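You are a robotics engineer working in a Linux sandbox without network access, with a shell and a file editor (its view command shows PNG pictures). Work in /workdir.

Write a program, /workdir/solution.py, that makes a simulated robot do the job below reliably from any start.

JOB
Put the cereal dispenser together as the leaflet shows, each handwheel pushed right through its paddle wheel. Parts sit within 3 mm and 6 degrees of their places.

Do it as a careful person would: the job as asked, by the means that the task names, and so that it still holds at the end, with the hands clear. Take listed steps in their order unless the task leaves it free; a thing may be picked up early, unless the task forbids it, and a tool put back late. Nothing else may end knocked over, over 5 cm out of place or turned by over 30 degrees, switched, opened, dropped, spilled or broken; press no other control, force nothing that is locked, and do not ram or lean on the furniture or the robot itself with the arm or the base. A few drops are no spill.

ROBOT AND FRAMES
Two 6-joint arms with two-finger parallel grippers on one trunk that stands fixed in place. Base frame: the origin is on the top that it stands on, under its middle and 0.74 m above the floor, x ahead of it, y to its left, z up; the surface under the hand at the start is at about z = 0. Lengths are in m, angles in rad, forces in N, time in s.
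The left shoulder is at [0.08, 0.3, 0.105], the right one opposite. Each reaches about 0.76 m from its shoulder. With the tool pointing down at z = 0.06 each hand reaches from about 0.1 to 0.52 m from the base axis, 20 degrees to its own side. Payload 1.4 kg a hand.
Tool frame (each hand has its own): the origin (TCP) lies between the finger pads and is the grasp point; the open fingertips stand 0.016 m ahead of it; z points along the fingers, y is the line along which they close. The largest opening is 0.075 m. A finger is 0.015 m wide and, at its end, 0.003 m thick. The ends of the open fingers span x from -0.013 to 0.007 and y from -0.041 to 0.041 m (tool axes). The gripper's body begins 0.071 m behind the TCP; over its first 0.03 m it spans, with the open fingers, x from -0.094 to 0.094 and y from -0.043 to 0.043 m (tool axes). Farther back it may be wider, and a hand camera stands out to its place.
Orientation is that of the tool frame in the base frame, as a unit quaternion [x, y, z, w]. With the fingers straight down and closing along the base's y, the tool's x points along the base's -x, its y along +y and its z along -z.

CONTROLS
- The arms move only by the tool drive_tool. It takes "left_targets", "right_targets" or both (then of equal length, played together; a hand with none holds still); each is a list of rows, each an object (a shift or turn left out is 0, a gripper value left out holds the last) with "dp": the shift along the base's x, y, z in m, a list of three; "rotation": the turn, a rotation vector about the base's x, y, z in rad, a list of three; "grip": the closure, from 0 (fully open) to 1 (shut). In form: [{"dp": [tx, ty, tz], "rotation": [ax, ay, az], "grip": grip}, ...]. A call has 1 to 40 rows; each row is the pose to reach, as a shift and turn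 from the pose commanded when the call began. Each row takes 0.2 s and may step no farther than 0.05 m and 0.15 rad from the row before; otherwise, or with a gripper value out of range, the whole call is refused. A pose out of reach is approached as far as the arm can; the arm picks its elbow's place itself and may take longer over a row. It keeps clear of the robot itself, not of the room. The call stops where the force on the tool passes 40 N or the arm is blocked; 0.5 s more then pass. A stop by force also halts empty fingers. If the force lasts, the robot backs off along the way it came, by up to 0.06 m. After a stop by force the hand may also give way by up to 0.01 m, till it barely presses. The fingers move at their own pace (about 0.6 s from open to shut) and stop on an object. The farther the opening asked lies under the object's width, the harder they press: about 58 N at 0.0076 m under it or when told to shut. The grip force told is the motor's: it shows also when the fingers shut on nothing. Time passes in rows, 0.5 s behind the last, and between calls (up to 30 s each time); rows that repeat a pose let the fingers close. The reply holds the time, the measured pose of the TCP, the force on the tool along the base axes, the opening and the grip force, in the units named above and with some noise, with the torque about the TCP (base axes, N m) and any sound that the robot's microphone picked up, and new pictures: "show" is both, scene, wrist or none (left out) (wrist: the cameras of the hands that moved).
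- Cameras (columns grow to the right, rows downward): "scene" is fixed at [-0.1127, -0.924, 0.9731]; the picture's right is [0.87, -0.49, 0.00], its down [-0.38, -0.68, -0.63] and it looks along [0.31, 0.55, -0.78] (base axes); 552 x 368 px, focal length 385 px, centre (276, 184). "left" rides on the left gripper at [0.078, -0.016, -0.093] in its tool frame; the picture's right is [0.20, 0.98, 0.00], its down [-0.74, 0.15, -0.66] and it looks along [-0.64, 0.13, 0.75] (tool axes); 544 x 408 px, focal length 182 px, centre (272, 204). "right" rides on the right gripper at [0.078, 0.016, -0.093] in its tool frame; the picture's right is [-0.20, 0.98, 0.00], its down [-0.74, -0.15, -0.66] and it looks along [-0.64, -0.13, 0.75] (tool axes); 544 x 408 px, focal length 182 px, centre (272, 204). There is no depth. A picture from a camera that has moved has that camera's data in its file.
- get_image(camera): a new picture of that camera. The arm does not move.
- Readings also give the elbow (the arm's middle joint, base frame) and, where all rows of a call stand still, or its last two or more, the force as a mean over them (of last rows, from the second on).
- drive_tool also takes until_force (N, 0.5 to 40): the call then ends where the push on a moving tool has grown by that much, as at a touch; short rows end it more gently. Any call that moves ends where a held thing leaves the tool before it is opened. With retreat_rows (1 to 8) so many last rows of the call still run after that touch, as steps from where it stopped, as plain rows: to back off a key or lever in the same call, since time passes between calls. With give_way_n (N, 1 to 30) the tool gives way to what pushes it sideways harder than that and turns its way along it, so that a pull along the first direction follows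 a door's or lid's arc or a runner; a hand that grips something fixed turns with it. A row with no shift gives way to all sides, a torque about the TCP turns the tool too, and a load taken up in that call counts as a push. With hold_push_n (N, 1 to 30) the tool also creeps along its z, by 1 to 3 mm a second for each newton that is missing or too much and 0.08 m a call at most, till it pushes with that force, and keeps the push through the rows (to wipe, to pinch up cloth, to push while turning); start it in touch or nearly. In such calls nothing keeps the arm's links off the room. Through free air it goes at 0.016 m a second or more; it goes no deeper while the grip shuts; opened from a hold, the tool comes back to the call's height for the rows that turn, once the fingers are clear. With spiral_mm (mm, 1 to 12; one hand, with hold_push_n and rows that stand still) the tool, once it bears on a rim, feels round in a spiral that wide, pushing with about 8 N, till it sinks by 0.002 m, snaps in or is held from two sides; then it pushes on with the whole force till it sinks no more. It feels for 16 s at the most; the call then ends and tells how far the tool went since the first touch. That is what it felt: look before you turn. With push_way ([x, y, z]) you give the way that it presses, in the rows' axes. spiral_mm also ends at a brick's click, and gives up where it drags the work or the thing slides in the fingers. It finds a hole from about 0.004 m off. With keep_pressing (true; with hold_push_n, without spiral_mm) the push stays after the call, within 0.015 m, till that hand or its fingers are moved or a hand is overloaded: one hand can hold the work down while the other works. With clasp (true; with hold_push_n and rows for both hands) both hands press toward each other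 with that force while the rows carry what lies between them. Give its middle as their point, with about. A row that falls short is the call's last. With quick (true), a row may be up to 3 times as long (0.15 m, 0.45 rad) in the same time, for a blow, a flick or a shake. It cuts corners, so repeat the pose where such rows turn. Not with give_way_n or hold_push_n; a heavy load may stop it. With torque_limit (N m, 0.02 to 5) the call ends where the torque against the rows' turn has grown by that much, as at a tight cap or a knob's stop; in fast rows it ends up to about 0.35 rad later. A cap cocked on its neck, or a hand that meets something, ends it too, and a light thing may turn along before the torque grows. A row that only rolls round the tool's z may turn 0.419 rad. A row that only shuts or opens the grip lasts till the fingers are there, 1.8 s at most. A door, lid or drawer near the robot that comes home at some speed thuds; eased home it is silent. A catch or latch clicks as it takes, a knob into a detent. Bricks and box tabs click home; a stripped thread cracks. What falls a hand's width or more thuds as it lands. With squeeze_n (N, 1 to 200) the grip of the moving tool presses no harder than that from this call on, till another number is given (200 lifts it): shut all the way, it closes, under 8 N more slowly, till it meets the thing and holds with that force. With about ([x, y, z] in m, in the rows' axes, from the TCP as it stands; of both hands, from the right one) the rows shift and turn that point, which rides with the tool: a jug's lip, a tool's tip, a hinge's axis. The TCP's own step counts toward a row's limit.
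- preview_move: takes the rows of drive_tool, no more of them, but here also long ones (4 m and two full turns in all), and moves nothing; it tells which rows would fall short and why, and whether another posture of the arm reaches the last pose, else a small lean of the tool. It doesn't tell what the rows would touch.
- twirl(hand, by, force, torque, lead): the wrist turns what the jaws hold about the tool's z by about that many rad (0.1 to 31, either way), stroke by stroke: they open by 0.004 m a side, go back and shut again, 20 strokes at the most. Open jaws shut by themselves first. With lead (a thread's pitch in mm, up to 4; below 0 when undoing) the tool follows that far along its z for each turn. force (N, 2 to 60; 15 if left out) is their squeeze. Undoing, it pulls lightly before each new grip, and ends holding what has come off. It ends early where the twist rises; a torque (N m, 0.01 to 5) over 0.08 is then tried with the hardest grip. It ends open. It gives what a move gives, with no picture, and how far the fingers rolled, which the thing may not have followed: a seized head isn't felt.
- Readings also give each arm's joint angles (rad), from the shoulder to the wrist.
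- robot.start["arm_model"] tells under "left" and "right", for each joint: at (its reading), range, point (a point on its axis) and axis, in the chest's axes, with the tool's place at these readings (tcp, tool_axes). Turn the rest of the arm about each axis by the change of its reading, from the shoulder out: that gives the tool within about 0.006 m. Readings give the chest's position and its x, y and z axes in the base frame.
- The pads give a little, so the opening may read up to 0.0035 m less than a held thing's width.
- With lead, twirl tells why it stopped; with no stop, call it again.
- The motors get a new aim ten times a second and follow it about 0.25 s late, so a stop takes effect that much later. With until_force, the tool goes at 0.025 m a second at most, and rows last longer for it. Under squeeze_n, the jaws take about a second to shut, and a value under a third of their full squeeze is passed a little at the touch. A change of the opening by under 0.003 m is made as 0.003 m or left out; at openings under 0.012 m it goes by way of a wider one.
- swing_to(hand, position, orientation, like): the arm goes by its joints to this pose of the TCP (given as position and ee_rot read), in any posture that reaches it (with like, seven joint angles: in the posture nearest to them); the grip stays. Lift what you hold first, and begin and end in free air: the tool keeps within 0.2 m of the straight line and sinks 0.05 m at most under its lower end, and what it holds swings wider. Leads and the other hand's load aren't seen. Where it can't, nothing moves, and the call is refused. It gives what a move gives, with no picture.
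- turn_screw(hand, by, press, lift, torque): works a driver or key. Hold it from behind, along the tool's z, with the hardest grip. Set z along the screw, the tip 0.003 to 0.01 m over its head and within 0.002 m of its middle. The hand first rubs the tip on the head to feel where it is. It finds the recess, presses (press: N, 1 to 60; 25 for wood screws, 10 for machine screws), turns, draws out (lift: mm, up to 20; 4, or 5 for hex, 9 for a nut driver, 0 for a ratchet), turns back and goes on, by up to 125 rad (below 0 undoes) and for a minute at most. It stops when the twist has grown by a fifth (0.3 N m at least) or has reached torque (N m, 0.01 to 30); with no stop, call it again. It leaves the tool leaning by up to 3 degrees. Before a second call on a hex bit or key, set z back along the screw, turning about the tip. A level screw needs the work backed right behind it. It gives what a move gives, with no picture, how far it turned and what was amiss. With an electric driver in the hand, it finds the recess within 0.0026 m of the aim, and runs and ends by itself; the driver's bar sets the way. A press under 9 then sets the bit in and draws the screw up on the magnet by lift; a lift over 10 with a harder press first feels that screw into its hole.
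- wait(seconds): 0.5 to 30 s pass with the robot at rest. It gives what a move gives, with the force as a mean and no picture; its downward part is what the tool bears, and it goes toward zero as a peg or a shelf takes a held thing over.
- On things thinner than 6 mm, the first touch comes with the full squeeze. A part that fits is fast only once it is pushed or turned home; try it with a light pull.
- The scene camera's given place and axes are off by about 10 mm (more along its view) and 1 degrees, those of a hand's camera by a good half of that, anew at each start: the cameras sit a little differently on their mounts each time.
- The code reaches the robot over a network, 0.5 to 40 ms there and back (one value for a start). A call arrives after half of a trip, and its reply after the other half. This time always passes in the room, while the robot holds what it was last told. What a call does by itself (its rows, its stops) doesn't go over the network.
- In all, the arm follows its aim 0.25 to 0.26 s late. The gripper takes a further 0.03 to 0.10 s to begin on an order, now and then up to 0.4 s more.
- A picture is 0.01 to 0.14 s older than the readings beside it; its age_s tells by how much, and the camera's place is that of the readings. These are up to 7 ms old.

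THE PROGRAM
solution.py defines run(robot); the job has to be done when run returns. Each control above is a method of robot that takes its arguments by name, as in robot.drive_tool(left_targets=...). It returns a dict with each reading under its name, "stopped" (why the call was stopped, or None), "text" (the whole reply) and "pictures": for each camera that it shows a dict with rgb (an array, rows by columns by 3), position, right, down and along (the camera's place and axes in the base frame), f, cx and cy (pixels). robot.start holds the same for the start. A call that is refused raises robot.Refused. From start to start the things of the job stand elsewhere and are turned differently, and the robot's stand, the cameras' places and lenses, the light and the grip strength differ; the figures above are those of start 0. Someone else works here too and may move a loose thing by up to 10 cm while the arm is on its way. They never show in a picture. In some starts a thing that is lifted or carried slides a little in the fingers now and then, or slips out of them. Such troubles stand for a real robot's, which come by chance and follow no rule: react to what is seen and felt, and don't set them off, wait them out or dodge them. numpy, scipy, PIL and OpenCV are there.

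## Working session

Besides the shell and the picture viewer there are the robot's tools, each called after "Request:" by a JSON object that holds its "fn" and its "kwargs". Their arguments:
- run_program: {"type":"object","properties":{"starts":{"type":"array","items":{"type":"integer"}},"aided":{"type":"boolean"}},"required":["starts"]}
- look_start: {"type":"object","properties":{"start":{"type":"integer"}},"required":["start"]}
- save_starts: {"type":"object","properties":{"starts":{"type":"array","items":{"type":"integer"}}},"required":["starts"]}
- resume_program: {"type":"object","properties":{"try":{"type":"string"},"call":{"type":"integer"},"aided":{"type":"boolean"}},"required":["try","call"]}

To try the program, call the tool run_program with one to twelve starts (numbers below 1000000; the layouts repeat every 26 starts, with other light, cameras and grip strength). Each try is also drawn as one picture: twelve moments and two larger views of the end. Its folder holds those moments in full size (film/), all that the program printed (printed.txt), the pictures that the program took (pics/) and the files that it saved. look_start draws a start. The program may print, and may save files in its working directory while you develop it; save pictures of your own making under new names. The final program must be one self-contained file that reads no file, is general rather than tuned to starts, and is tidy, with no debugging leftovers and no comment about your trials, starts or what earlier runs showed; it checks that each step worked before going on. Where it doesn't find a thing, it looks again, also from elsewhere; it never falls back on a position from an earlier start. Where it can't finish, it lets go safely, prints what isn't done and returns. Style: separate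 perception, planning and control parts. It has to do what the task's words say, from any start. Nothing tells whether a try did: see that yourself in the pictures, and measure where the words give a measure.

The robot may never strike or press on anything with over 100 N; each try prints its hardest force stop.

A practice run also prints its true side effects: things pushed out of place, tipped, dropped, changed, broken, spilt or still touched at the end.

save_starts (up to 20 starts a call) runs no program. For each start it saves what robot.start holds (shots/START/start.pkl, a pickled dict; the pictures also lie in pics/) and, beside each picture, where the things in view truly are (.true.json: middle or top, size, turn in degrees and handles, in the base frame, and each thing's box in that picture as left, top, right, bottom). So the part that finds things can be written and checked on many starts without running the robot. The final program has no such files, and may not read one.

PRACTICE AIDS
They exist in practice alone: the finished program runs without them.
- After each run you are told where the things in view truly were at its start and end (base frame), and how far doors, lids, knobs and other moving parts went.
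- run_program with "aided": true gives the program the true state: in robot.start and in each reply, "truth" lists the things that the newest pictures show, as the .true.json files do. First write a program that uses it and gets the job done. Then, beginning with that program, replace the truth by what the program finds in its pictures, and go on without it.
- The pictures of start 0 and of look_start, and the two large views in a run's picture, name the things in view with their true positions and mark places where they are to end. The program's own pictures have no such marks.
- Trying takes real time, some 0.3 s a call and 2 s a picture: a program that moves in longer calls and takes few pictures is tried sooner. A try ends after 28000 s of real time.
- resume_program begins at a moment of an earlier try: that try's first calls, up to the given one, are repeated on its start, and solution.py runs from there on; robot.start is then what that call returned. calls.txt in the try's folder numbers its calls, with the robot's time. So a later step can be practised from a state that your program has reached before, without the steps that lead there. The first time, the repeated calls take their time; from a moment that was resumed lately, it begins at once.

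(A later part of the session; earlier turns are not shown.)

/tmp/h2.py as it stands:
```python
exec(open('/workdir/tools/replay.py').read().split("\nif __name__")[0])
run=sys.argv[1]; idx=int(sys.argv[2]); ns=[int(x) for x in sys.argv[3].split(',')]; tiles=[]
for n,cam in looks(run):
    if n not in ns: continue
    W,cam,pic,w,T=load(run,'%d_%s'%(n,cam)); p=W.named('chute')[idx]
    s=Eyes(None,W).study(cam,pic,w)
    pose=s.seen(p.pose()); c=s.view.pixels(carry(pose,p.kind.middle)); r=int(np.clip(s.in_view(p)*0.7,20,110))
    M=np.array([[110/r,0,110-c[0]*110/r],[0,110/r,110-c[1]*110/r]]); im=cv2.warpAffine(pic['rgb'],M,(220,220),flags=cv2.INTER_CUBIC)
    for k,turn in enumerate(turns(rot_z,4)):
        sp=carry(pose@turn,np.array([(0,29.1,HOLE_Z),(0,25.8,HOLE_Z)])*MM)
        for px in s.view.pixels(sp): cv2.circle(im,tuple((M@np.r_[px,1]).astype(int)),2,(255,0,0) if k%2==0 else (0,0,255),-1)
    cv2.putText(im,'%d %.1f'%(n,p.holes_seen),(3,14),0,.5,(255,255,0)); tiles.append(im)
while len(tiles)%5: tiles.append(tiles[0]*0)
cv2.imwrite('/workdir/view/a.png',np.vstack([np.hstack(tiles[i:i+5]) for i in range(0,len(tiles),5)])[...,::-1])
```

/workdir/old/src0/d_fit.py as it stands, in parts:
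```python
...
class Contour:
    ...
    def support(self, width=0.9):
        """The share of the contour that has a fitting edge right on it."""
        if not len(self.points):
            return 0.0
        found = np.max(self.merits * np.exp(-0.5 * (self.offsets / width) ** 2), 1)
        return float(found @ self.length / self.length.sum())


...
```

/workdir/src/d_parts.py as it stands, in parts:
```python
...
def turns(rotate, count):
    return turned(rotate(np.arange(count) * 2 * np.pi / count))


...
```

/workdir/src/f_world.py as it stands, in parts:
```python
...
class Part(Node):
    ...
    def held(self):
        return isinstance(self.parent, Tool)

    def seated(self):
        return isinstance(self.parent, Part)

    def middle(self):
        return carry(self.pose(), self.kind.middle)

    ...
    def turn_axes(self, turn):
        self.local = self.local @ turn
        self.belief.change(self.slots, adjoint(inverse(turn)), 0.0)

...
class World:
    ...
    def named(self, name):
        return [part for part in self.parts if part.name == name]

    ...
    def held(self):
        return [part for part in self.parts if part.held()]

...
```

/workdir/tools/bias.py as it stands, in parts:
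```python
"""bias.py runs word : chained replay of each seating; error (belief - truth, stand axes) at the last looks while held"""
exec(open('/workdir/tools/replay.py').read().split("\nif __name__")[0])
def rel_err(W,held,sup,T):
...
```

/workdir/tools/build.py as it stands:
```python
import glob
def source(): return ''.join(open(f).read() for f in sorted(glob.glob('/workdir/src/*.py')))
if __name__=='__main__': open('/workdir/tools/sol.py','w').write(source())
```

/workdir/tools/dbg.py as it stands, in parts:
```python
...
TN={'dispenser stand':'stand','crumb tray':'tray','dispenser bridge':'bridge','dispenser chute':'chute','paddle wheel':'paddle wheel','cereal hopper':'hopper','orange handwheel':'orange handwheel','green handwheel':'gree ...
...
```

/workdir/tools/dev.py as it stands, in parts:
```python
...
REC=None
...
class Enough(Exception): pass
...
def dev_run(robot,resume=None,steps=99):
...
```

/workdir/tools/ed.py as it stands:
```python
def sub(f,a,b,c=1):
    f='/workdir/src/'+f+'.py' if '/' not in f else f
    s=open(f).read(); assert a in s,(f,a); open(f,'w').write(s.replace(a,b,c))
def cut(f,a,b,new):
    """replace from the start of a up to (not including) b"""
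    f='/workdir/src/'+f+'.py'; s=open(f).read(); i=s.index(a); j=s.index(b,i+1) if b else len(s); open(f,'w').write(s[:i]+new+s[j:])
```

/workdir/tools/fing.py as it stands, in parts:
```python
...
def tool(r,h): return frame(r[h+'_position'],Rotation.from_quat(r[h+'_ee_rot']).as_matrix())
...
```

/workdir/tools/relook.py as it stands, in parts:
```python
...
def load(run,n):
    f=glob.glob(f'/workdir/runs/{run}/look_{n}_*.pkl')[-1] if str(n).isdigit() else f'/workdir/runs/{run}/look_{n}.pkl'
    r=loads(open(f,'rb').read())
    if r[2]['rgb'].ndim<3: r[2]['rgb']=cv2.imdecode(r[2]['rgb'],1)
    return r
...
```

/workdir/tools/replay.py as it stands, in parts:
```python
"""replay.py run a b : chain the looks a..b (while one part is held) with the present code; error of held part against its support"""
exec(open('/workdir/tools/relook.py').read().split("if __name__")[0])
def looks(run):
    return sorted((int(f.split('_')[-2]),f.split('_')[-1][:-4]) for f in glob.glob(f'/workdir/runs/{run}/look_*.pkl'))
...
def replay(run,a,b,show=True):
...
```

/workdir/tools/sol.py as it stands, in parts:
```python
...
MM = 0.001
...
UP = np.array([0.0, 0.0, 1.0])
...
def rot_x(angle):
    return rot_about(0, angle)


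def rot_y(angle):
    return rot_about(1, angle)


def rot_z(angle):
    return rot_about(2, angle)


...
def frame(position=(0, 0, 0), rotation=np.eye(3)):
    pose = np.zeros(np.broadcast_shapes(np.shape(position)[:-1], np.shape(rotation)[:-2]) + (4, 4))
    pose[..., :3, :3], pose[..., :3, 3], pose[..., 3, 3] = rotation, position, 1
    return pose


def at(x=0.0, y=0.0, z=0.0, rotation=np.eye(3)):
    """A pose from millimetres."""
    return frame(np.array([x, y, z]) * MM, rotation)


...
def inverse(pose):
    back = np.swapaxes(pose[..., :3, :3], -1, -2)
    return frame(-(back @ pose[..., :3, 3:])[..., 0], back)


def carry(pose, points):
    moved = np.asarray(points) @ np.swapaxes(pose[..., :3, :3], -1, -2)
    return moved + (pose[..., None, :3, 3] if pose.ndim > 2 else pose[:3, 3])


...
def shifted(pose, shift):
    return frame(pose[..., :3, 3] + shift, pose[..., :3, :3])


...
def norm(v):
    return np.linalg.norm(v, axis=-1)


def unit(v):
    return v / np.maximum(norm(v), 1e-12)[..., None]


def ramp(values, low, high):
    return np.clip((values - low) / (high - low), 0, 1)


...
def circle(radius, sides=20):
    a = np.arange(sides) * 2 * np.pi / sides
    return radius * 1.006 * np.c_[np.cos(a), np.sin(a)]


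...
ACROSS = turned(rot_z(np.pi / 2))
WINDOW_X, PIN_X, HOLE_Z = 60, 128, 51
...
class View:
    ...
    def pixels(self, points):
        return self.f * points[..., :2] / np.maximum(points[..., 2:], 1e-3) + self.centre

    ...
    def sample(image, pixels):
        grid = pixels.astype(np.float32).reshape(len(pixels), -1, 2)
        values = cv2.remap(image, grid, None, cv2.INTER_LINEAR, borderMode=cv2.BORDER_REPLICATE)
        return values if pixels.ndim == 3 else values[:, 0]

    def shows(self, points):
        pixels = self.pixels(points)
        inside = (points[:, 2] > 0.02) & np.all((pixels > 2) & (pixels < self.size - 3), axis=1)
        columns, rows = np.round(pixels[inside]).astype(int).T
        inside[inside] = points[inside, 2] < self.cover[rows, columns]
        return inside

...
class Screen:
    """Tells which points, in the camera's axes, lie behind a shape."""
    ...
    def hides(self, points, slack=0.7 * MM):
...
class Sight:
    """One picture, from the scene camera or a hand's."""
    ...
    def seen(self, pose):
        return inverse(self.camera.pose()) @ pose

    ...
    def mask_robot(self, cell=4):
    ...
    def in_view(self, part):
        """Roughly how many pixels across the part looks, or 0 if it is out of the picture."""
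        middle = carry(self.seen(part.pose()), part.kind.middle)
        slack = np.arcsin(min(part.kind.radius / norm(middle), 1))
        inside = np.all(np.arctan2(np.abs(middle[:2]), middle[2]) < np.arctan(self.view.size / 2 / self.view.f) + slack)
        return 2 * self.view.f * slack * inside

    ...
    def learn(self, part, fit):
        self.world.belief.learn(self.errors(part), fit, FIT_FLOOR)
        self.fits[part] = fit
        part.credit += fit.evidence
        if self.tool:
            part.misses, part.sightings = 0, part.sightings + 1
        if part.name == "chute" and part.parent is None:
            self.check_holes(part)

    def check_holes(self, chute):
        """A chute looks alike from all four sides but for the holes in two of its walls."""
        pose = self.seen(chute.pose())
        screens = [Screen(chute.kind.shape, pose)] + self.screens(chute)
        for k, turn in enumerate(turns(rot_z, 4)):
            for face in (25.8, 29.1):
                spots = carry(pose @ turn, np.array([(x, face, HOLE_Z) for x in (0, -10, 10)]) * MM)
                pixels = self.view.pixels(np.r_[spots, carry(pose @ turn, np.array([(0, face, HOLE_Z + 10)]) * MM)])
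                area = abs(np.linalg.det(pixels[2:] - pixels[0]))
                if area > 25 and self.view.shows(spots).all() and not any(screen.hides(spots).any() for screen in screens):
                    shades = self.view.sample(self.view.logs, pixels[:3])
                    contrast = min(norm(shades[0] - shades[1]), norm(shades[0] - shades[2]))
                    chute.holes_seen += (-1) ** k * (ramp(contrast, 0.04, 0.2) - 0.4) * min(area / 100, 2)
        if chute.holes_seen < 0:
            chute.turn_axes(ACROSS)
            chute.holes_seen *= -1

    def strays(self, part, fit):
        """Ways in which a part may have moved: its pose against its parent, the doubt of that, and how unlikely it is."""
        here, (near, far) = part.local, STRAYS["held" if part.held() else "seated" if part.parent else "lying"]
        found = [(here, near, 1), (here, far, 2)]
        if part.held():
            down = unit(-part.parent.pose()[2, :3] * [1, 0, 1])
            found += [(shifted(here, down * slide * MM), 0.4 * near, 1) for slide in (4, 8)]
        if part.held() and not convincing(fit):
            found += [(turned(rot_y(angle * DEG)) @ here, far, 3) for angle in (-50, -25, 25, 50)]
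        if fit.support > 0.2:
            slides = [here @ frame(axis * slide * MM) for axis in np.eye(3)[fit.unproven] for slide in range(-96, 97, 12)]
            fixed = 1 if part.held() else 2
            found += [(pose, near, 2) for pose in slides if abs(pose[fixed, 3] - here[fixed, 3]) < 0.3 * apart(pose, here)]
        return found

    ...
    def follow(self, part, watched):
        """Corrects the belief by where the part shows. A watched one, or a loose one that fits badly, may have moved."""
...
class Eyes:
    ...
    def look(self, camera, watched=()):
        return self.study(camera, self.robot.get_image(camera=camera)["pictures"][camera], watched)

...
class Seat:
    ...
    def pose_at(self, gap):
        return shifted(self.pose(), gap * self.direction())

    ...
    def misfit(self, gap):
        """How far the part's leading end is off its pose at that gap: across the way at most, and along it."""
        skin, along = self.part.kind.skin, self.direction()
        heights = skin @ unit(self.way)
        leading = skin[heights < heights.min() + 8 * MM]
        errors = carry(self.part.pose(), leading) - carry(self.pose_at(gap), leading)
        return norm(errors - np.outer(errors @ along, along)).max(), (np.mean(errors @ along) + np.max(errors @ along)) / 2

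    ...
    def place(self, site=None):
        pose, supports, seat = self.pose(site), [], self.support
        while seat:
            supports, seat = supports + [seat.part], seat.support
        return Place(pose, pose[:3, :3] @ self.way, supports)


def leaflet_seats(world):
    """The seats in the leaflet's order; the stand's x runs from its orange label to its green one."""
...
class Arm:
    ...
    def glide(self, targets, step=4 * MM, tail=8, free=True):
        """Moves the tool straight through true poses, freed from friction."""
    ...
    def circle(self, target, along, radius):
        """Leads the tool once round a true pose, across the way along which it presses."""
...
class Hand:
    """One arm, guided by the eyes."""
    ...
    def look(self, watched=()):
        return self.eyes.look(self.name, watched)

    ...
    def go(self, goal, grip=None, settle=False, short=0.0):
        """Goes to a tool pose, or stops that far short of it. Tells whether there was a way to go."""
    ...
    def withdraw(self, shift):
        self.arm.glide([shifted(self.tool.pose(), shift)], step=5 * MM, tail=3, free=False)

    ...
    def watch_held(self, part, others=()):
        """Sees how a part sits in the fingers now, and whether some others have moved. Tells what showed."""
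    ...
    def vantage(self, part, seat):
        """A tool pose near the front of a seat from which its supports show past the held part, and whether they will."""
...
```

```bash
cd /workdir && export OMP_NUM_THREADS=1 OPENBLAS_NUM_THREADS=1 && cat > /tmp/h4.py <<'E'
exec(open('/workdir/tools/replay.py').read().split("\nif __name__")[0])
OUT=[]
G=np.stack(np.meshgrid(np.arange(-14,14.1,2),np.arange(-10,10.1,2)),-1).reshape(-1,2)
def ch(self, chute, T, tag):
        t=min([t for t in T or [] if TN.get(t['name'])=='chute'],key=lambda t:norm(t['centre']-chute.middle()),default=None)
        if t is None or norm(t['centre']-chute.middle())>0.02: return
        R=chute.pose(); e=(np.degrees(np.arctan2(R[1,0],R[0,0]))-t['yaw']+45)%180-45; wrong=e>45
        pose = self.seen(chute.pose())
        screens = [Screen(chute.kind.shape, pose)] + self.screens(chute)
        for k, turn in enumerate(turns(rot_z, 4)):
            for face in (25.8, 29.1):
                spots = carry(pose @ turn, np.c_[G[:,0],np.full(len(G),face),HOLE_Z+G[:,1]] * MM)
                px = self.view.pixels(carry(pose @ turn, np.array([(0,face,HOLE_Z),(10,face,HOLE_Z),(0, face, HOLE_Z + 10)]) * MM))
                area = abs(np.linalg.det(px[1:] - px[0])); thin=np.linalg.svd(px[1:]-px[0])[1][1]
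                vis=self.view.shows(spots)
                for s in screens: vis[vis]=~s.hides(spots[vis])
                if area>10 and vis.mean()>0.4:
                    OUT.append((tag,(k%2==0)!=wrong,face,area,thin,vis,self.view.sample(self.view.logs,self.view.pixels(spots)),chute.held(),chute.seated()))
Sight.check_holes=lambda s,c:None
for run in sys.argv[2:]:
    for j,(n,cam) in enumerate(looks(run)):
        if n>300 or (n>45 and j%2): continue
        W,cam,pic,w,T=load(run,'%d_%s'%(n,cam))
        cs=[p for p in W.named('chute') if p.known and not any(o.parent is p for o in W.parts)]
        if not cs: break
        s=Sight(W,cam,pic); cs=[p for p in cs if s.in_view(p)>30]
        if not cs: continue
        s.mask_robot()
        for p in cs:
            s.follow(p,False)
            if p in s.fits: ch(s,p,T,(run,n,W.parts.index(p)))
pickle.dump(OUT,open(sys.argv[1],'wb')); print(len(OUT))
E
(timeout 570 python3 /tmp/h4.py /tmp/ho1.pkl $(ls runs | grep 031_) & timeout 570 python3 /tmp/h4.py /tmp/ho2.pkl $(ls runs | grep 030_); wait)
```

```text
0
4
```

```bash
cd /workdir && export OMP_NUM_THREADS=1 OPENBLAS_NUM_THREADS=1 && sed -i 's/if not cs: break/if not cs: continue/' /tmp/h4.py && (timeout 570 python3 /tmp/h4.py /tmp/ho1.pkl $(ls runs | grep 031_) & timeout 570 python3 /tmp/h4.py /tmp/ho2.pkl $(ls runs | grep 030_); wait)
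```

```text
786
944
```

```bash
cd /workdir && cat > /tmp/h5.py <<'E'
import pickle,numpy as np,collections
D=pickle.load(open('/tmp/ho1.pkl','rb'))+pickle.load(open('/tmp/ho2.pkl','rb'))
G=np.stack(np.meshgrid(np.arange(-14,14.1,2),np.arange(-10,10.1,2)),-1).reshape(-1,2)/10
r=np.linalg.norm(G,axis=1)
def feat(d):
    tag,hole,face,area,thin,vis,sh,held,seated=d
    core=r<0.5
    if vis[core].mean()<0.9 or vis.mean()<0.7: return None
    A=np.c_[np.ones(len(G)),G]; ring=vis&(r>0.65)
    w=np.linalg.lstsq(A[ring],sh[ring],rcond=None)[0]; res=np.linalg.norm(sh-A@w,axis=1)
    A2=np.c_[A,G**2,G[:,0]*G[:,1]]; w2=np.linalg.lstsq(A2[vis],sh[vis],rcond=None)[0]; res2=np.linalg.norm(sh-A2@w2,axis=1)
    return np.sqrt(np.mean(res[core]**2)),np.sqrt(np.mean(res[ring]**2)),np.sqrt(np.mean(res2[core]**2))
for face in (25.8,29.1):
  for lo,hi in ((0,3),(3,5),(5,8),(8,99)):
    for hole in (0,1):
        F=np.array([f for d in D if d[2]==face and d[1]==hole and lo<=d[4]<hi and (f:=feat(d))])
        if len(F): print(face,(lo,hi),'hole' if hole else 'bare',len(F),*[np.percentile(x,[2,10,50,90,98]).round(2) for x in (F[:,0],F[:,2],F[:,0]/(F[:,1]+.01))])
E
python3 /tmp/h5.py
```

```text
25.8 (0, 3) bare 82 [0.02 0.02 0.05 0.11 0.28] [0.01 0.02 0.03 0.08 0.23] [0.23 0.34 0.63 1.22 2.17]
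25.8 (0, 3) hole 52 [0.07 0.1  0.19 0.33 0.4 ] [0.06 0.06 0.12 0.19 0.27] [0.4  0.53 0.83 1.21 1.69]
25.8 (3, 5) bare 119 [0.02 0.02 0.06 0.15 0.22] [0.01 0.02 0.03 0.08 0.13] [0.16 0.3  0.7  1.45 1.8 ]
25.8 (3, 5) hole 68 [0.05 0.1  0.2  0.7  0.85] [0.05 0.08 0.17 0.42 0.57] [0.34 0.52 0.92 2.44 3.08]
25.8 (5, 8) bare 65 [0.03 0.05 0.08 0.14 0.23] [0.02 0.02 0.04 0.11 0.19] [0.28 0.49 0.84 1.49 1.7 ]
25.8 (5, 8) hole 68 [0.13 0.15 0.36 0.86 0.97] [0.11 0.13 0.27 0.6  0.65] [0.59 0.76 1.59 2.58 3.13]
25.8 (8, 99) bare 64 [0.02 0.03 0.07 0.16 0.25] [0.02 0.03 0.06 0.13 0.18] [0.3  0.39 0.69 1.3  1.85]
25.8 (8, 99) hole 157 [0.15 0.21 0.46 1.04 1.38] [0.12 0.16 0.34 0.62 0.93] [0.66 0.89 2.39 4.54 6.84]
29.1 (0, 3) bare 59 [0.01 0.01 0.02 0.09 0.12] [0.   0.01 0.01 0.03 0.04] [0.28 0.32 0.66 1.23 1.54]
29.1 (0, 3) hole 59 [0.06 0.09 0.16 0.3  0.37] [0.04 0.06 0.12 0.19 0.23] [1.69 2.42 3.54 6.21 8.43]
29.1 (3, 5) bare 109 [0.01 0.01 0.02 0.03 0.06] [0.01 0.01 0.01 0.02 0.04] [0.25 0.36 0.57 0.92 1.15]
29.1 (3, 5) hole 54 [0.1  0.16 0.29 0.45 0.77] [0.08 0.12 0.21 0.31 0.52] [ 2.36  4.68  8.96 16.43 41.95]
29.1 (5, 8) bare 106 [0.01 0.01 0.02 0.04 0.07] [0.01 0.01 0.01 0.02 0.03] [0.29 0.37 0.63 1.02 1.39]
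29.1 (5, 8) hole 82 [0.16 0.25 0.39 0.83 1.05] [0.11 0.19 0.32 0.66 0.77] [ 4.58  9.38 15.92 34.87 46.43]
29.1 (8, 99) bare 67 [0.01 0.01 0.02 0.05 0.12] [0.01 0.01 0.01 0.03 0.05] [0.3  0.4  0.7  1.2  1.44]
29.1 (8, 99) hole 233 [0.44 0.62 0.99 1.33 1.85] [0.34 0.46 0.75 1.04 1.45] [ 11.83  25.23  44.89  74.23 101.44]
```

```bash
cd /workdir && cat >> /tmp/h5.py <<'E'
print()
tot=collections.defaultdict(list)
for d in D:
    f=feat(d)
    if not f or d[4]<2.2: continue
    thr,w=(0.06,1) if d[2]>27 else (0.13,0.4)
    v=w*np.clip(np.log(f[2]/thr)/0.6,-1,1)*min(d[4]/6,1)*(1 if d[1] else -1)
    tot[(d[0][0],d[0][2])].append((d[0][1],v,d[7] or d[8]))
for k,v in tot.items():
    loose=[x[1] for x in v if not x[2]]; held=[x[1] for x in v if x[2]]
    print(k[0][2:],k[1],'%d %.1f min %.1f | held %d %.1f'%(len(loose),sum(loose),min(np.cumsum(loose),default=0),len(held),sum(held)),end=' ;; ')
E
python3 /tmp/h5.py | tail -1
```

```text
1_start10 3 11 5.5 min 0.4 | held 24 15.8 ;; 1_start10 8 25 13.5 min 0.3 | held 25 17.6 ;; 1_start13 8 24 11.2 min 0.6 | held 24 17.0 ;; 1_start13 3 21 8.9 min 0.4 | held 13 7.0 ;; 1_start16 8 28 13.2 min 0.5 | held 18 14.8 ;; 1_start16 3 15 5.8 min 0.3 | held 15 10.6 ;; 1_start24 8 20 7.8 min 0.3 | held 20 13.6 ;; 1_start24 3 16 5.8 min 0.5 | held 24 17.2 ;; 1_start25 8 20 11.3 min 0.6 | held 29 18.1 ;; 1_start25 3 61 33.2 min 0.1 | held 23 15.1 ;; 1_start5 3 9 4.0 min 0.2 | held 29 18.6 ;; 1_start5 8 23 13.4 min 0.4 | held 25 17.1 ;; 1_start7 8 22 9.3 min 0.3 | held 30 20.2 ;; 1_start7 3 16 5.8 min 0.4 | held 20 13.9 ;; 1_start9 8 20 11.2 min 0.6 | held 15 11.4 ;; 1_start9 3 45 30.5 min 0.3 | held 8 5.6 ;; 0_start0 8 5 2.5 min 0.7 | held 23 15.4 ;; 0_start0 3 27 14.4 min 1.0 | held 20 13.5 ;; 0_start10 3 21 12.9 min 0.5 | held 23 13.8 ;; 0_start10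 8 14 6.5 min 0.3 | held 23 15.4 ;; 0_start11 3 15 6.2 min 1.0 | held 16 11.4 ;; 0_start11 8 31 14.7 min 0.5 | held 20 15.2 ;; 0_start2 3 11 6.6 min 0.4 | held 21 14.7 ;; 0_start2 8 14 6.5 min 0.1 | held 26 21.3 ;; 0_start20 3 31 16.2 min 0.7 | held 21 16.3 ;; 0_start20 8 21 11.0 min 0.3 | held 14 10.5 ;; 0_start25 8 24 13.1 min 0.6 | held 9 6.6 ;; 0_start25 3 44 25.0 min 0.2 | held 1 0.4 ;; 0_start5 3 11 4.5 min 0.0 | held 0 0.0 ;; 0_start5 8 3 1.3 min 0.4 | held 0 0.0 ;; 0_start7 8 36 11.0 min 0.3 | held 0 0.0 ;; 0_start7 3 48 15.9 min 0.4 | held 0 0.0 ;; 
```

```bash
cd /workdir && export OMP_NUM_THREADS=1 OPENBLAS_NUM_THREADS=1 && cat > /tmp/e.py <<'E'
exec(open('/workdir/tools/ed.py').read())
cut('g_sight','    def check_holes','    def strays','''    def check_holes(self, chute):
        """A chute looks alike from all four sides but for the holes in two walls, which break their even shading."""
        pose = self.seen(chute.pose())
        screens = [Screen(chute.kind.shape, pose)] + self.screens(chute)
        x, z = np.mgrid[-14:15:2, -10:11:2].reshape(2, -1)
        core, smooth = np.hypot(x, z) < 5, np.c_[x ** 0, x, z, x * x, x * z, z * z]
        for k, turn in enumerate(turns(rot_z, 4)):
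            for face, rough, weight in ((29.1, 0.06, 1.0), (25.8, 0.13, 0.4)):
                spots = carry(pose @ turn, np.c_[x, np.full(len(x), face), HOLE_Z + z] * MM)
                shown, pixels = self.view.shows(spots), self.view.pixels(spots)
                for screen in screens:
                    shown[shown] = ~screen.hides(spots[shown])
                sharpness = np.linalg.svd(np.linalg.lstsq(smooth[:, :3], pixels, rcond=None)[0][1:])[1][1]
                if shown[core].all() and shown.mean() > 0.7 and sharpness > 0.22:
                    shades = self.view.sample(self.view.logs, pixels)
                    uneven = norm(shades - smooth @ np.linalg.lstsq(smooth[shown], shades[shown], rcond=None)[0])[core]
                    vote = 2 * ramp(np.log(np.sqrt(np.mean(uneven ** 2)) / rough + 1e-6), -0.6, 0.6) - 1
                    chute.holes_seen += (-1) ** k * vote * weight * min(sharpness / 0.6, 1)
        if chute.holes_seen < 0:
            chute.turn_axes(ACROSS)
            chute.holes_seen *= -1

''')
sub('g_sight','if part.name == "chute" and part.parent is None:','if part.name == "chute" and not part.seated():')
E
python3 /tmp/e.py; python3 tools/build.py; python3 /tmp/h2.py 031_start25 0 13,17,112,127,138; X="glide err|CHECKPOINT" N=60 W=170 tools/lg 031_start25 38 124
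```

```text
/workdir/runs/031_start25
 41 73 look right st 0.49/672
 43 76 grip 30 -> 30.4
 45 80 look right st 0.50/842
 45 80 DONE stand T [ 0. 0. 65.] yaw 0 tilt 0 z [0.0, 0.13] bel [-0. -0. 2.] st [0.307, -0.3]
 45 80 MOVE tray right 1.7 seat [-67. 40. 73. 57. 89. -92.] [ -9. 7. 116. 56. 90. 79.] plan 6s
 47 92 look right tr 0.68/210
 49 96 look right tr 0.62/278
 51 100 look right tr 0.60/273
 53 106 grip 0 -> 2.2
 55 110 look right tr 0.69/217
 57 119 look scene 
 58 119 look right st 0.52/47 tr 0.70/213
 60 123 look right st 0.70/124 tr 0.68/222
 62 129 misfit@7 2.1 0.3 [ 1.6 -1.1 -0.1 -0.3 -0.3 0.1]
 63 132 misfit@7 1.7 -0.2 [ 1.1 -1. -0.4 -0.2 -0.2 0.1]
 64 134 misfit@7 1.0 0.3 [ 0.3 0.5 0.3 -0. -0. 0.3]
 65 134 look right tr 0.68/219
 65 134 misfit@7 1.3 0.6 [ 0.7 0.4 0.3 -0.2 -0.3 0.3]
 66 137 misfit@0 2.4 2.3 [-1. 1.7 2.1 0.4 0.1 0.2]
 67 141 circle 0.003 F [0.5, -0.6, 2.8]
 67 141 misfit@0 2.5 2.3 [-1.1 2.1 2. 0.7 0.1 0.1]
 68 144 circle 0.005 F [1.7, 0.0, 1.3]
 68 144 misfit@0 3.5 2.3 [-0.3 3.4 2. 0.9 0.1 -0. ]
 69 148 circle 0.0075 F [0.3, -0.6, 1.0]
 70 148 look right tr 0.71/188
 70 148 misfit@0 3.8 2.6 [-0.8 3.6 2.2 0.8 0.1 -0.1]
 72 150 grip 16 -> 15.2
 74 152 look right tr 0.63/207
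 74 152 misfit@0 3.2 0.1 [-1.3 2.6 0.1 -0.2 0. 0.2]
 74 152 verify tr True 0.96
 74 152 misfit@0 3.2 0.1 [-1.3 2.6 0.1 -0.2 0. 0.2]
 76 154 look right tr 0.62/147
 76 154 misfit@0 3.1 0.3 [-1.4 2.5 0.1 -0.3 0. 0.2]
 78 160 look right tr 0.62/189
 78 160 misfit@0 4.2 5.3 [-0.2 3.8 4. 2.6 -0.4 -0.2]
 78 160 misfit@0 4.2 5.3 [-0.2 3.8 4. 2.6 -0.4 -0.2]
 78 160 TROUBLE the tray does not sit right T [-0.8 4. 29. ] yaw 0 tilt 4 z [0.016, 0.041] bel [ 1. -1. 1.] st [0.307, -0.3]
 79 160 look scene 
 79 160 MOVE tray right 0.6 seat [-13. -11. 133. 55. 89. 75.] [-12. -10. 132. 56. 90. 74.] plan 0s
 81 163 look right tr 0.59/186 +ho 0.57/200
 83 170 look right tr 0.66/171
 86 177 grip 0 -> 2.2
 88 179 look right tr 0.83/139
 90 180 look right st 0.56/135 tr 0.74/137
 92 186 misfit@7 1.1 1.0 [ 0.1 -1. 1. -0.1 -0.1 0.1]
 93 189 misfit@7 0.4 -0.2 [ 0.1 -0.3 -0.2 -0.1 -0. 0.1]
 94 189 look right tr 0.77/137
 94 189 misfit@7 0.8 0.0 [ 0.1 -0.7 -0.1 -0.2 -0.1 -0. ]
 95 192 misfit@0 1.0 4.1 [-0.8 -0.2 3.5 0.2 0.5 -0.2]
 96 195 circle 0.003 F [-1.8, 0.9, 6.1]
 96 195 misfit@0 1.4 4.0 [-1.4 -0.2 3.5 0.3 0.4 -0.1]
 97 199 circle 0.005 F [-0.2, 0.3, 6.4]
 97 199 misfit@0 2.3 4.2 [-2.1 -0.2 3.6 0.2 0.5 -0.2]
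 98 202 circle 0.0075 F [-0.9, 0.7, 6.2]
 99 202 look right tr 0.80/138
 99 202 misfit@0 2.9 4.3 [-2.7 0.1 3.5 0.1 0.8 -0.2]
101 204 grip 16 -> 15.2
103 207 look right tr 0.67/182
103 207 misfit@0 2.3 0.5 [-1.1 1.9 -0. -0.1 0.6 0. ]
103 207 verify tr True 0.74
```

```bash
cd /workdir && export OMP_NUM_THREADS=1 OPENBLAS_NUM_THREADS=1 && cat > /tmp/tr.py <<'E'
exec(open('/workdir/tools/replay.py').read().split("\nif __name__")[0])
for run in sys.argv[1:]:
    L=looks(run); out=run[4:]+': '; prev=None
    for j,(n,cam) in enumerate(L[:-1]):
        if n>200: break
        W,cam,pic,w,T=load(run,'%d_%s'%(n,cam))
        tr=W.named('tray')[0]
        if W.named('bridge')[0].seated(): break
        t=[t for t in T or [] if t['name']=='crumb tray']; st=[t for t in T or [] if 'stand' in t['name']]
        if not t or not st or tr not in w: continue
        t,st=t[0],st[0]; S=frame((*st['centre'][:2],0),rot_z(st['yaw']*DEG)); x=carry(inverse(S),np.array(t['centre']))/MM-[0,0,26]
        if x[2]>12 or norm(x[:2])>20: continue
        W2=load(run,'%d_%s'%L[j+1])[0]; b=carry(inverse(W2.named('stand')[0].pose())@W2.named('tray')[0].pose(),tr.kind.middle)/MM-[0,0,26]
        out+='\n  %d%s T(%.0f %.0f %.0f y%d t%d) '%(n,'H' if tr.held() else ' ',*x,(t['yaw']-st['yaw']+90)%180-90,t['tilt']) if x[2]>5 and not (prev and prev>5) else ' %d%s T(%.0f %.0f %.0f y%d t%d) '%(n,'H' if tr.held() else ' ',*x,(t['yaw']-st['yaw']+90)%180-90,t['tilt'])
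        prev=x[2]
    print(out)
E
python3 /tmp/tr.py $(ls runs | grep 031_)
```

```text
start10: 
  74H T(0 -1 7 y-1 t1)  79H T(-1 1 1 y0 t0)  83  T(-1 1 0 y0 t0)  85  T(-1 1 0 y0 t0) 
start13: 
  171H T(-0 -1 7 y0 t3)  176H T(-1 0 2 y0 t2)  180  T(-1 0 0 y0 t0)  182  T(-1 0 0 y0 t0) 
start16: 
  126H T(-1 -1 9 y1 t1)  131H T(-1 -4 4 y1 t2)  135  T(-1 -3 3 y1 t4)  137  T(-1 -3 3 y1 t4)  139  T(-1 -3 3 y1 t4)  142  T(-1 -3 3 y1 t4)  144  T(-1 -3 3 y1 t4) 
  155H T(-2 -1 9 y1 t1)  158H T(0 -2 8 y1 t1)  163H T(0 0 2 y0 t1)  167  T(0 0 0 y0 t0)  169  T(0 0 0 y0 t0) 
start24: 
  41H T(-1 -1 7 y0 t1)  46H T(0 1 1 y0 t1)  50  T(0 1 0 y0 t0)  52  T(0 1 0 y0 t0) 
start25: 
  65H T(1 1 9 y0 t1)  70H T(-1 4 4 y0 t2)  74  T(-1 4 3 y0 t4)  76  T(-1 4 3 y0 t4)  78  T(-1 4 3 y0 t4)  81  T(-1 4 3 y0 t4)  83  T(-1 4 3 y0 t4) 
  94H T(-3 0 6 y0 t1)  99H T(-6 0 3 y0 t1)  103  T(-6 0 3 y0 t1)  105  T(-6 0 3 y0 t1)  107  T(-6 0 3 y0 t1)  110  T(-6 0 3 y0 t1)  112  T(-6 0 3 y0 t1) 
  124H T(-1 -2 7 y0 t0)  127H T(-1 -1 8 y0 t0)  132H T(-9 0 3 y0 t2)  136  T(-9 0 3 y0 t1)  138  T(-9 0 3 y0 t1)  140  T(-9 0 3 y0 t1)  143  T(-9 0 3 y0 t1)  145  T(-9 0 3 y0 t1) 
  158H T(2 -0 7 y0 t1)  163H T(-1 0 1 y0 t1)  167  T(-1 0 0 y0 t0)  169  T(-1 0 0 y0 t0)  171  T(-1 0 0 y0 t0) 
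start5: 
  123H T(1 1 6 y0 t0)  128H T(-1 0 0 y0 t0)  132  T(-1 0 0 y0 t0)  134  T(-1 0 0 y0 t0) 
start7: 
  86H T(-2 -1 7 y1 t0)  91H T(-1 0 2 y0 t1)  95  T(-1 0 0 y0 t0)  97  T(-1 0 0 y0 t0) 
start9: 
  82H T(-3 -1 7 y0 t1)  87H T(-5 1 3 y0 t1)  91H T(-4 -1 5 y0 t1)  94H T(-5 -1 5 y0 t1)  99H T(-3 -1 5 y0 t1)  101H T(-3 0 5 y0 t1)  106H T(1 -0 2 y0 t1)  113H T(-1 -1 3 y0 t1)  118H T(-1 0 2 y0 t1)  133H T(0 1 5 y0 t1)  138H T(-0 6 3 y0 t3)  142  T(0 7 3 y0 t4)  144  T(0 7 3 y0 t4)  146  T(0 7 3 y0 t4)  151  T(0 7 3 y0 t4)  153  T(0 7 3 y0 t4)  168H T(-0 -1 4 y0 t1)  170H T(1 -1 5 y0 t1)  175H T(0 1 0 y0 t0)  179  T(0 1 0 y0 t0)  181  T(0 1 0 y0 t0)  183  T(0 1 0 y0 t0)  186  T(0 1 0 y0 t0)  188  T(0 1 0 y0 t0) 
```

```bash
cd /workdir && export OMP_NUM_THREADS=1 OPENBLAS_NUM_THREADS=1 && cat src/a_math.py | grep -A3 "^def " | grep -v "^--" | grep -v '^$' | head -90; X="glide err|CHECKPOINT" N=45 W=170 tools/lg 031_start5 440 500
```

```text
def rot_about(axis, angle):
    i, j = (axis + 1) % 3, (axis + 2) % 3
    out = np.zeros(np.shape(angle) + (3, 3))
    out[..., axis, axis] = 1
def rot_x(angle):
    return rot_about(0, angle)
def rot_y(angle):
    return rot_about(1, angle)
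def rot_z(angle):
    return rot_about(2, angle)
def rot_exp(vector):
    return cv2.Rodrigues(np.asarray(vector, float))[0]
def rot_log(matrix):
    return Rotation.from_matrix(matrix).as_rotvec()
def frame(position=(0, 0, 0), rotation=np.eye(3)):
    pose = np.zeros(np.broadcast_shapes(np.shape(position)[:-1], np.shape(rotation)[:-2]) + (4, 4))
    pose[..., :3, :3], pose[..., :3, 3], pose[..., 3, 3] = rotation, position, 1
    return pose
def at(x=0.0, y=0.0, z=0.0, rotation=np.eye(3)):
    """A pose from millimetres."""
    return frame(np.array([x, y, z]) * MM, rotation)
def turned(rotation):
    return frame(rotation=rotation)
def inverse(pose):
    back = np.swapaxes(pose[..., :3, :3], -1, -2)
    return frame(-(back @ pose[..., :3, 3:])[..., 0], back)
def carry(pose, points):
    moved = np.asarray(points) @ np.swapaxes(pose[..., :3, :3], -1, -2)
    return moved + (pose[..., None, :3, 3] if pose.ndim > 2 else pose[:3, 3])
def nudged(pose, twist):
    """The pose shifted and turned in its own axes."""
    return pose @ frame(twist[:3], rot_exp(twist[3:]))
def offset(start, end):
    """The twist, in the axes of start, that takes start to end."""
    step = inverse(start) @ end
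    return np.concatenate([step[..., :3, 3], rot_log(step[..., :3, :3])], -1)
def shifted(pose, shift):
    return frame(pose[..., :3, 3] + shift, pose[..., :3, :3])
def blend(start, end, share):
    return nudged(start, share * offset(start, end))
def skew(v):
    return np.array([[0, -v[2], v[1]], [v[2], 0, -v[0]], [-v[1], v[0], 0]])
def adjoint(pose):
    """Maps a twist in the pose's own axes to the same motion in its parent's axes."""
    out = np.zeros((6, 6))
    out[:3, :3] = out[3:, 3:] = pose[:3, :3]
def spread(shift, turn):
    """Standard deviations of a twist from millimetres and degrees, each one number or three."""
    return np.r_[np.broadcast_to(shift, 3) * MM, np.broadcast_to(turn, 3) * DEG]
def norm(v):
    return np.linalg.norm(v, axis=-1)
def unit(v):
    return v / np.maximum(norm(v), 1e-12)[..., None]
def ramp(values, low, high):
    return np.clip((values - low) / (high - low), 0, 1)
def apart(a, b):
    return norm(a[..., :3, 3] - b[..., :3, 3])
def angle_between(a, b):
    return np.arccos(np.clip((np.sum(a[..., :3, :3] * b[..., :3, :3], (-1, -2)) - 1) / 2, -1, 1))
/workdir/runs/031_start5
441 860 grip 35 -> 35.3
443 862 look right grli 0.57/251
443 862 misfit@0 1.5 0.3 [-0.7 -1. 0.2 0.2 -0.1 0.3]
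443 862 verify grli True 0.41
443 862 misfit@0 1.5 0.3 [-0.7 -1. 0.2 0.2 -0.1 0.3]
445 864 look right grli 0.59/256
445 864 misfit@0 1.9 0.3 [-0.8 -1.3 0.2 0.2 -0.1 0.3]
445 864 misfit@0 1.9 0.3 [-0.8 -1.3 0.2 0.2 -0.1 0.3]
445 864 DONE green lid [-0.8 -1.3 0.2 0.2 -0.1 0.3] T [ 59.2 0.7 305. ] yaw 1 tilt 0 z [0.289, 0.321] bel [ 0. -2. -0.] st [0.326, -0.337]
447 868 look right tr 0.50/88 br 0.43/220 ch 0.49/73 ho 0.47/124 orha 0.71/51 orli 0.49/176 ch 0.61/53 ho 0.46/141 grha 0.68/41 grli 0.57/63
450 879 look left tr 0.49/34 br 0.44/86 ch 0.45/30 !pawh 0.00/0 ho 0.43/56 orha 0.61/27 orli 0.52/110 !ch 0.31/5 !pawh 0.00/0 ho 0.37/108 grha 0.64/25 grli 0.37/99
452 885 look left tr 0.74/23 br 0.59/56 ch 0.58/35 !pawh 0.00/0 !ho 0.00/0 !orha 0.80/8 orli 0.60/56 !ch 0.00/0 !pawh 0.00/0 ho 0.46/78 !grha 0.00/0 !grli 0.25/28
452 885 verify orha True 0.29
452 885 verify grha True 0.37
452 885 misfit@0 2.2 -0.1 [-0.3 -1.9 -0.3 0.1 0.3 0.2]
452 885 verify orli True 0.65
452 885 misfit@0 2.2 -0.1 [-0.3 -1.9 -0.3 0.1 0.3 0.2]
455 898 look right orli 0.57/245
455 898 misfit@0 4.6 -0.1 [ 2.9 -2.6 -0.9 0.4 1.3 0.6]
457 903 look right orli 0.59/297
457 903 misfit@0 3.4 0.8 [ 0. -2.8 0.4 0.3 0.5 0.6]
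457 903 misfit@0 3.4 0.8 [ 0. -2.8 0.4 0.3 0.5 0.6]
457 903 TROUBLE the orange lid does not sit right T [ 59.2 0.7 305. ] yaw 1 tilt 0 z [0.289, 0.321] bel [-1. -0. -2.] st [0.326, -0.337]
458 903 look scene 
458 903 MOVE orange lid right 1.1 seat [ 0. -25. 88. 67. 82. -7.] [ 1. -25. 88. 66. 83. -6.] plan 0s
460 906 look right orli 0.56/315
462 910 look right orli 0.51/245
464 914 grip 0 -> 22.3
466 917 look right orli 0.49/260
468 918 look right !st 0.00/0 orli 0.49/260
470 924 misfit@10 0.6 0.1 [-0.4 -0.4 -0. -0.3 0. -0. ]
471 924 look right orli 0.49/261
471 924 misfit@10 1.9 -0.0 [-0.5 -1.7 -0.2 -0.5 0.1 -0.1]
472 927 misfit@10 0.7 -0.9 [ 0.2 0.3 -0.9 0.1 -0. -0.3]
473 927 look right orli 0.51/261
473 927 misfit@10 0.4 -1.2 [-0.3 -0.1 -1.2 -0. -0. -0.1]
475 930 look right orli 0.40/208
475 930 misfit@0 4.2 6.9 [0.3 4. 5.9 2.1 0.3 0.2]
475 930 misfit@0 4.2 6.9 [0.3 4. 5.9 2.1 0.3 0.2]
477 935 misfit@10 2.9 4.6 [1.1 2.6 4.1 1.1 0. 0. ]
478 938 misfit@10 0.7 0.6 [ 0.3 0.4 0.5 0. -0.1 0.1]
479 938 look right orli 0.49/260
479 938 misfit@10 0.5 0.9 [ 0.4 -0.1 0.8 0.1 -0.2 0.1]
481 941 look right orli 0.41/208 !ho 0.26/230
481 941 misfit@0 6.1 6.1 [ 0.7 5.7 4.9 2.8 -0.1 0.3]
```

```bash
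cd /workdir && export OMP_NUM_THREADS=1 OPENBLAS_NUM_THREADS=1 && cat > /tmp/tl.py <<'E'
exec(open('/workdir/tools/replay.py').read().split("\nif __name__")[0])
import re
name=sys.argv[1]
for run in sys.argv[2:]:
    lines=open(f'/workdir/runs/{run}/log.txt').read().split('\n'); cur=None; ready=None; seen=set()
    for l in lines:
        w=l.split()
        if len(w)<3: continue
        if w[2]=='MOVE': cur=name in l and 'seat' in l
        if not cur: continue
        if w[2]=='look' and w[3]!='scene': lastlook=(int(w[0]),w[3])
        if w[2]=='grip' and w[3]!='0': cur=False
        if w[2].startswith('misfit@') and int(w[0])==lastlook[0] and lastlook not in seen:
            seen.add(lastlook); v=np.array([float(x) for x in l.split('[')[1].split(']')[0].split()])
            W,cam,pic,wa,T=load(run,'%d_%s'%lastlook); held=W.held()[0]
            sup=[s for s in leaflet_seats(W) if 0] or None
            cand=[t for t in T if TN.get(t['name'])==('hopper' if name=='lid' else 'chute')]; tl=min([t for t in T if TN.get(t['name'])==held.name],key=lambda t:norm(t['centre']-held.middle()))
            if not cand: continue
            th=min(cand,key=lambda t:norm((np.array(t['centre'])-tl['centre'])[:2])); R=held.pose()[:3,:3]
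            e=R.T@(np.array(tl['centre'])-th['centre'])/MM
            if w[2]!='misfit@0': ready=(e,v)
            elif ready: print(run[2:],lastlook[0],'ready true %s bel %s'%(ready[0][:2].round(0),ready[1][:2]),'-> true',e[:2].round(0),'bel',v,'FAIL' if float(w[4])>2.5 else '')
E
python3 /tmp/tl.py lid $(ls runs | grep -E "03[01]_") | sed 's/  */ /g' | awk '/FAIL/ || NR%3==0'
```

```text
0_start0 458 ready true [1. 1.] bel [0.1 0. ] -> true [-0. 8.] bel [0.8 5.7 5.3 2.6 0.2 0.1] FAIL
0_start0 493 ready true [-0. 1.] bel [-0.4 -0.1] -> true [-0. 2.] bel [-1.1 -0.6 0.2 0.9 -0.2 0.3] 
0_start2 476 ready true [ 2. -2.] bel [ 0.3 -1.1] -> true [ 1. -1.] bel [-1.2 -0.8 -0.6 -0.2 -0. 0.1] 
0_start20 537 ready true [-0. 1.] bel [-0.2 -0.9] -> true [-1. 2.] bel [-0.2 -0.2 -0. 1.2 0. 0.1] 
1_start10 440 ready true [ 0. -3.] bel [ 0.6 -0. ] -> true [ 0. -2.] bel [ 0.4 -1.7 6.2 1.2 0.1 0.2] FAIL
1_start13 480 ready true [0. 1.] bel [ 0.4 -1.3] -> true [-0. 0.] bel [-0.2 -1.2 0.4 1.1 0.1 0.2] 
1_start16 507 ready true [ 1. -1.] bel [0.7 0. ] -> true [0. 1.] bel [ 0.6 -0.3 0.1 1.2 -0.3 -0.3] 
1_start24 437 ready true [ 4. -1.] bel [-1.3 -0.5] -> true [4. 3.] bel [ 1. 2.9 4.8 -0.5 -1.5 0.2] FAIL
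1_start24 448 ready true [ 4. -1.] bel [1.4 0. ] -> true [2. 4.] bel [-0. 1.6 1.8 -5. -0.3 0.9] FAIL
1_start24 462 ready true [ 3. -2.] bel [ 0.4 -1.3] -> true [-1. 1.] bel [-1.4 -0.5 -3. -2.3 -0. 0.4] 
1_start24 494 ready true [-1. 1.] bel [-0.7 0.1] -> true [-2. 9.] bel [-1.9 4.3 7.1 -0.1 0.7 0.5] FAIL
1_start24 502 ready true [1. 0.] bel [ 1.1 -0.1] -> true [1. 5.] bel [ 1. 2.4 5.9 1.9 -0.5 -0.6] FAIL
1_start24 508 ready true [0. 1.] bel [-0. 0.2] -> true [-1. 7.] bel [-0.4 4.7 4.6 2.5 0.4 -0.1] FAIL
1_start24 526 ready true [0. 1.] bel [0.8 0.3] -> true [-1. 7.] bel [ 0.1 6.2 5. 2.8 0.1 -0.3] FAIL
1_start5 411 ready true [-0. -1.] bel [ 0.4 -0.4] -> true [-1. 1.] bel [-0.3 0.7 0. 1.5 -0. 0. ] 
1_start5 475 ready true [-1. 2.] bel [-0.3 -0.1] -> true [-0. 7.] bel [0.3 4. 5.9 2.1 0.3 0.2] FAIL
1_start5 481 ready true [1. 1.] bel [ 0.4 -0.1] -> true [-1. 7.] bel [ 0.7 5.7 4.9 2.8 -0.1 0.3] FAIL
1_start5 489 ready true [-1. 1.] bel [0.5 0.5] -> true [0. 8.] bel [ 0.4 5.7 4.9 2.5 -0.3 -0. ] FAIL
1_start7 414 ready true [-0. -0.] bel [-0.2 -0. ] -> true [-1. 0.] bel [ 0.5 -0.6 -1.5 0.1 -0.1 -0.2] 
1_start9 545 ready true [-0. 1.] bel [-0.3 0.4] -> true [-0. 1.] bel [-0.7 -0.2 -0.2 0.6 -0.1 -0. ] 
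```

```bash
cd /workdir && export OMP_NUM_THREADS=1 OPENBLAS_NUM_THREADS=1 && grep -n "CHECKPOINT\|MOVE" runs/031_start24/log.txt | tail -8 | cut -c1-120;  grep -n "CHECKPOINT\|MOVE" runs/031_start25/log.txt | head -6 | cut -c1-120; cat > tools/nest_exp.py <<'E'
"""capture range experiments"""
exec(open('/workdir/tools/dev.py').read())
def rel(self,part,seat):
    T=REC.T; t=min([t for t in T if TN.get(t['name'])==part.name],key=lambda t:norm(t['centre']-part.middle()))
    sp=seat.support.part; s=min([t for t in T if TN.get(t['name'])==sp.name],key=lambda t:norm(t['centre']-sp.middle()))
    want=carry(seat.local,part.kind.middle)-sp.kind.middle
    if sp.name=='stand': want[2]=0.026-0.065
    return (sp.pose()[:3,:3].T@(np.array(t['centre'])-s['centre'])-want)/MM,t['tilt'],s
def strat_A(self,part,seat,P):
    self.arm.glide([shifted(P,-2.5*MM*UP)@inverse(part.local)],step=2*MM,tail=5,free=False)
def strat_B(self,part,seat,P):
    out=unit(self.tool.pose()[:3,2]*[1,1,0]); P=shifted(P,-1.2*MM*out); t=lambda g:shifted(P,g*MM*UP)@inverse(part.local)
    self.arm.glide([t(6)],step=2*MM,tail=0,free=False)
    self.arm.circle(t(4),UP,2.5*MM)
    self.arm.glide([t(-2)],step=2*MM,tail=5,free=False)
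def nest(self,part,seat,P,half,rise,inward,push,low,far):
    hand=inverse(P)@self.tool.pose(); d=hand[:2,2] if far else hand[:2,3]
    signs=np.where(d>=0,1,-1); corner=at(*(signs*half))
    def target(inw,height,lean):
        a=lean*rise/(2*np.array(half))
        return P@corner@at(*(-signs*inw),height,rot_x(-signs[1]*a[1])@rot_y(signs[0]*a[0]))@inverse(corner)@inverse(part.local)
    self.arm.glide([target(inward,seat.depth/MM+3,1)],step=3*MM,tail=2,free=False)
    self.arm.glide([target(inward,low,1),target(-push,low,1),target(-push,-1.5,0)],step=2*MM,tail=3,free=False)
def strat_C(self,part,seat,P): nest(self,part,seat,P,(43.7,43.7),5.5,3.5,2.0,2,True)
def strat_T(self,part,seat,P): nest(self,part,seat,P,(100,40),7.5,4,5,-1.5,False)
def make(strats,offs):
  def insert(self,part,seat):
    front,supports=lambda: seat.pose_at(norm(seat.way))@inverse(part.local),seat.place().supports
    v,_=self.vantage(part,seat); self.go(v); self.watch_held(part,supports[-1:]); self.go(front(),settle=True)
    for name in strats:
        out=name+': '
        for o in offs:
            ready=seat.depth+4*MM
            self.arm.glide([seat.pose_at(ready)@inverse(part.local)]); self.watch_held(part)
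            e,_,s0=rel(self,part,seat); now=inverse(seat.pose())@part.pose()
            bias=e[:2]*MM-carry(now,part.kind.middle)[:2]
            P=seat.pose()@frame(np.r_[np.array(o)*MM-bias,0])
            self.arm.glide([shifted(P,ready*UP)@inverse(part.local)])
            globals()['strat_'+name](self,part,seat,P)
            self.look([part]); e,tilt,s=rel(self,part,seat)
            out+='\n  %s->%s t%d sup %s t%d mis %.1f'%(o,e.round().astype(int),tilt,((np.array(s['centre'])-s0['centre'])/MM).round().astype(int),s['tilt'],seat.misfit(0.0)[1]/MM)
            self.withdraw((ready-seat.misfit(0.0)[1])*UP)
        print(out)
    raise Enough()
  Hand.insert=insert
E
cat > solution.py <<'E'
exec(open('/workdir/tools/nest_exp.py').read())
def run(robot):
    make('ABC',[(0,0),(0,2),(0,-2),(2,0),(-2,0),(3,3),(-3,3),(3,-3),(-3,-3)])
    dev_run(robot,('031_start24',CALL),1)
E
```

```text
461:390   766 MOVE orange lid right 2.7 seat [ 60.  36.  90.   5. 105.  13.] [ 26. -22.  85.  68.  70. -18.] plan 0s
474:405   803 CHECKPOINT 
477:409   818 MOVE orange lid right 3.0 seat [ 66.  40.  80.  25. 129.  43.] [ 44. -22.  86.  67. 106.  14.] plan 1s
567:469   931 CHECKPOINT 
568:469   931 MOVE green lid right 2.4 seat [-44.  13. 123.   1.  60. -29.] [ 12. -29.  89.  69.  94.   3.] plan 0s
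631:513  1008 CHECKPOINT 
632:513  1008 MOVE green lid right 1.8 seat [  6. -30.  87.  69.  84.   2.] [  5. -31.  92.  66.  84.   2.] plan 0s
687:546  1069 CHECKPOINT 
12: 19    34 CHECKPOINT 
13: 19    34 MOVE stand right 0.2 [ 0.33 -0.3 ] [ 32.  -9. 119.  59.  93.  22.] [ 26.   1. 109.  59.  93.  18.] plan 7s
27: 45    80 CHECKPOINT 
28: 45    80 MOVE tray right 1.7 seat [-67.  40.  73.  57.  89. -92.] [ -9.   7. 116.  56.  90.  79.] plan 6s
70: 79   160 CHECKPOINT 
71: 79   160 MOVE tray right 0.6 seat [-13. -11. 133.  55.  89.  75.] [-12. -10. 132.  56.  90.  74.] plan 0s
```

```bash
cd /workdir && sed -i 's/CALL/469/' solution.py && cat solution.py
```

```text
exec(open('/workdir/tools/nest_exp.py').read())
def run(robot):
    make('ABC',[(0,0),(0,2),(0,-2),(2,0),(-2,0),(3,3),(-3,3),(3,-3),(-3,-3)])
    dev_run(robot,('031_start24',469),1)
```

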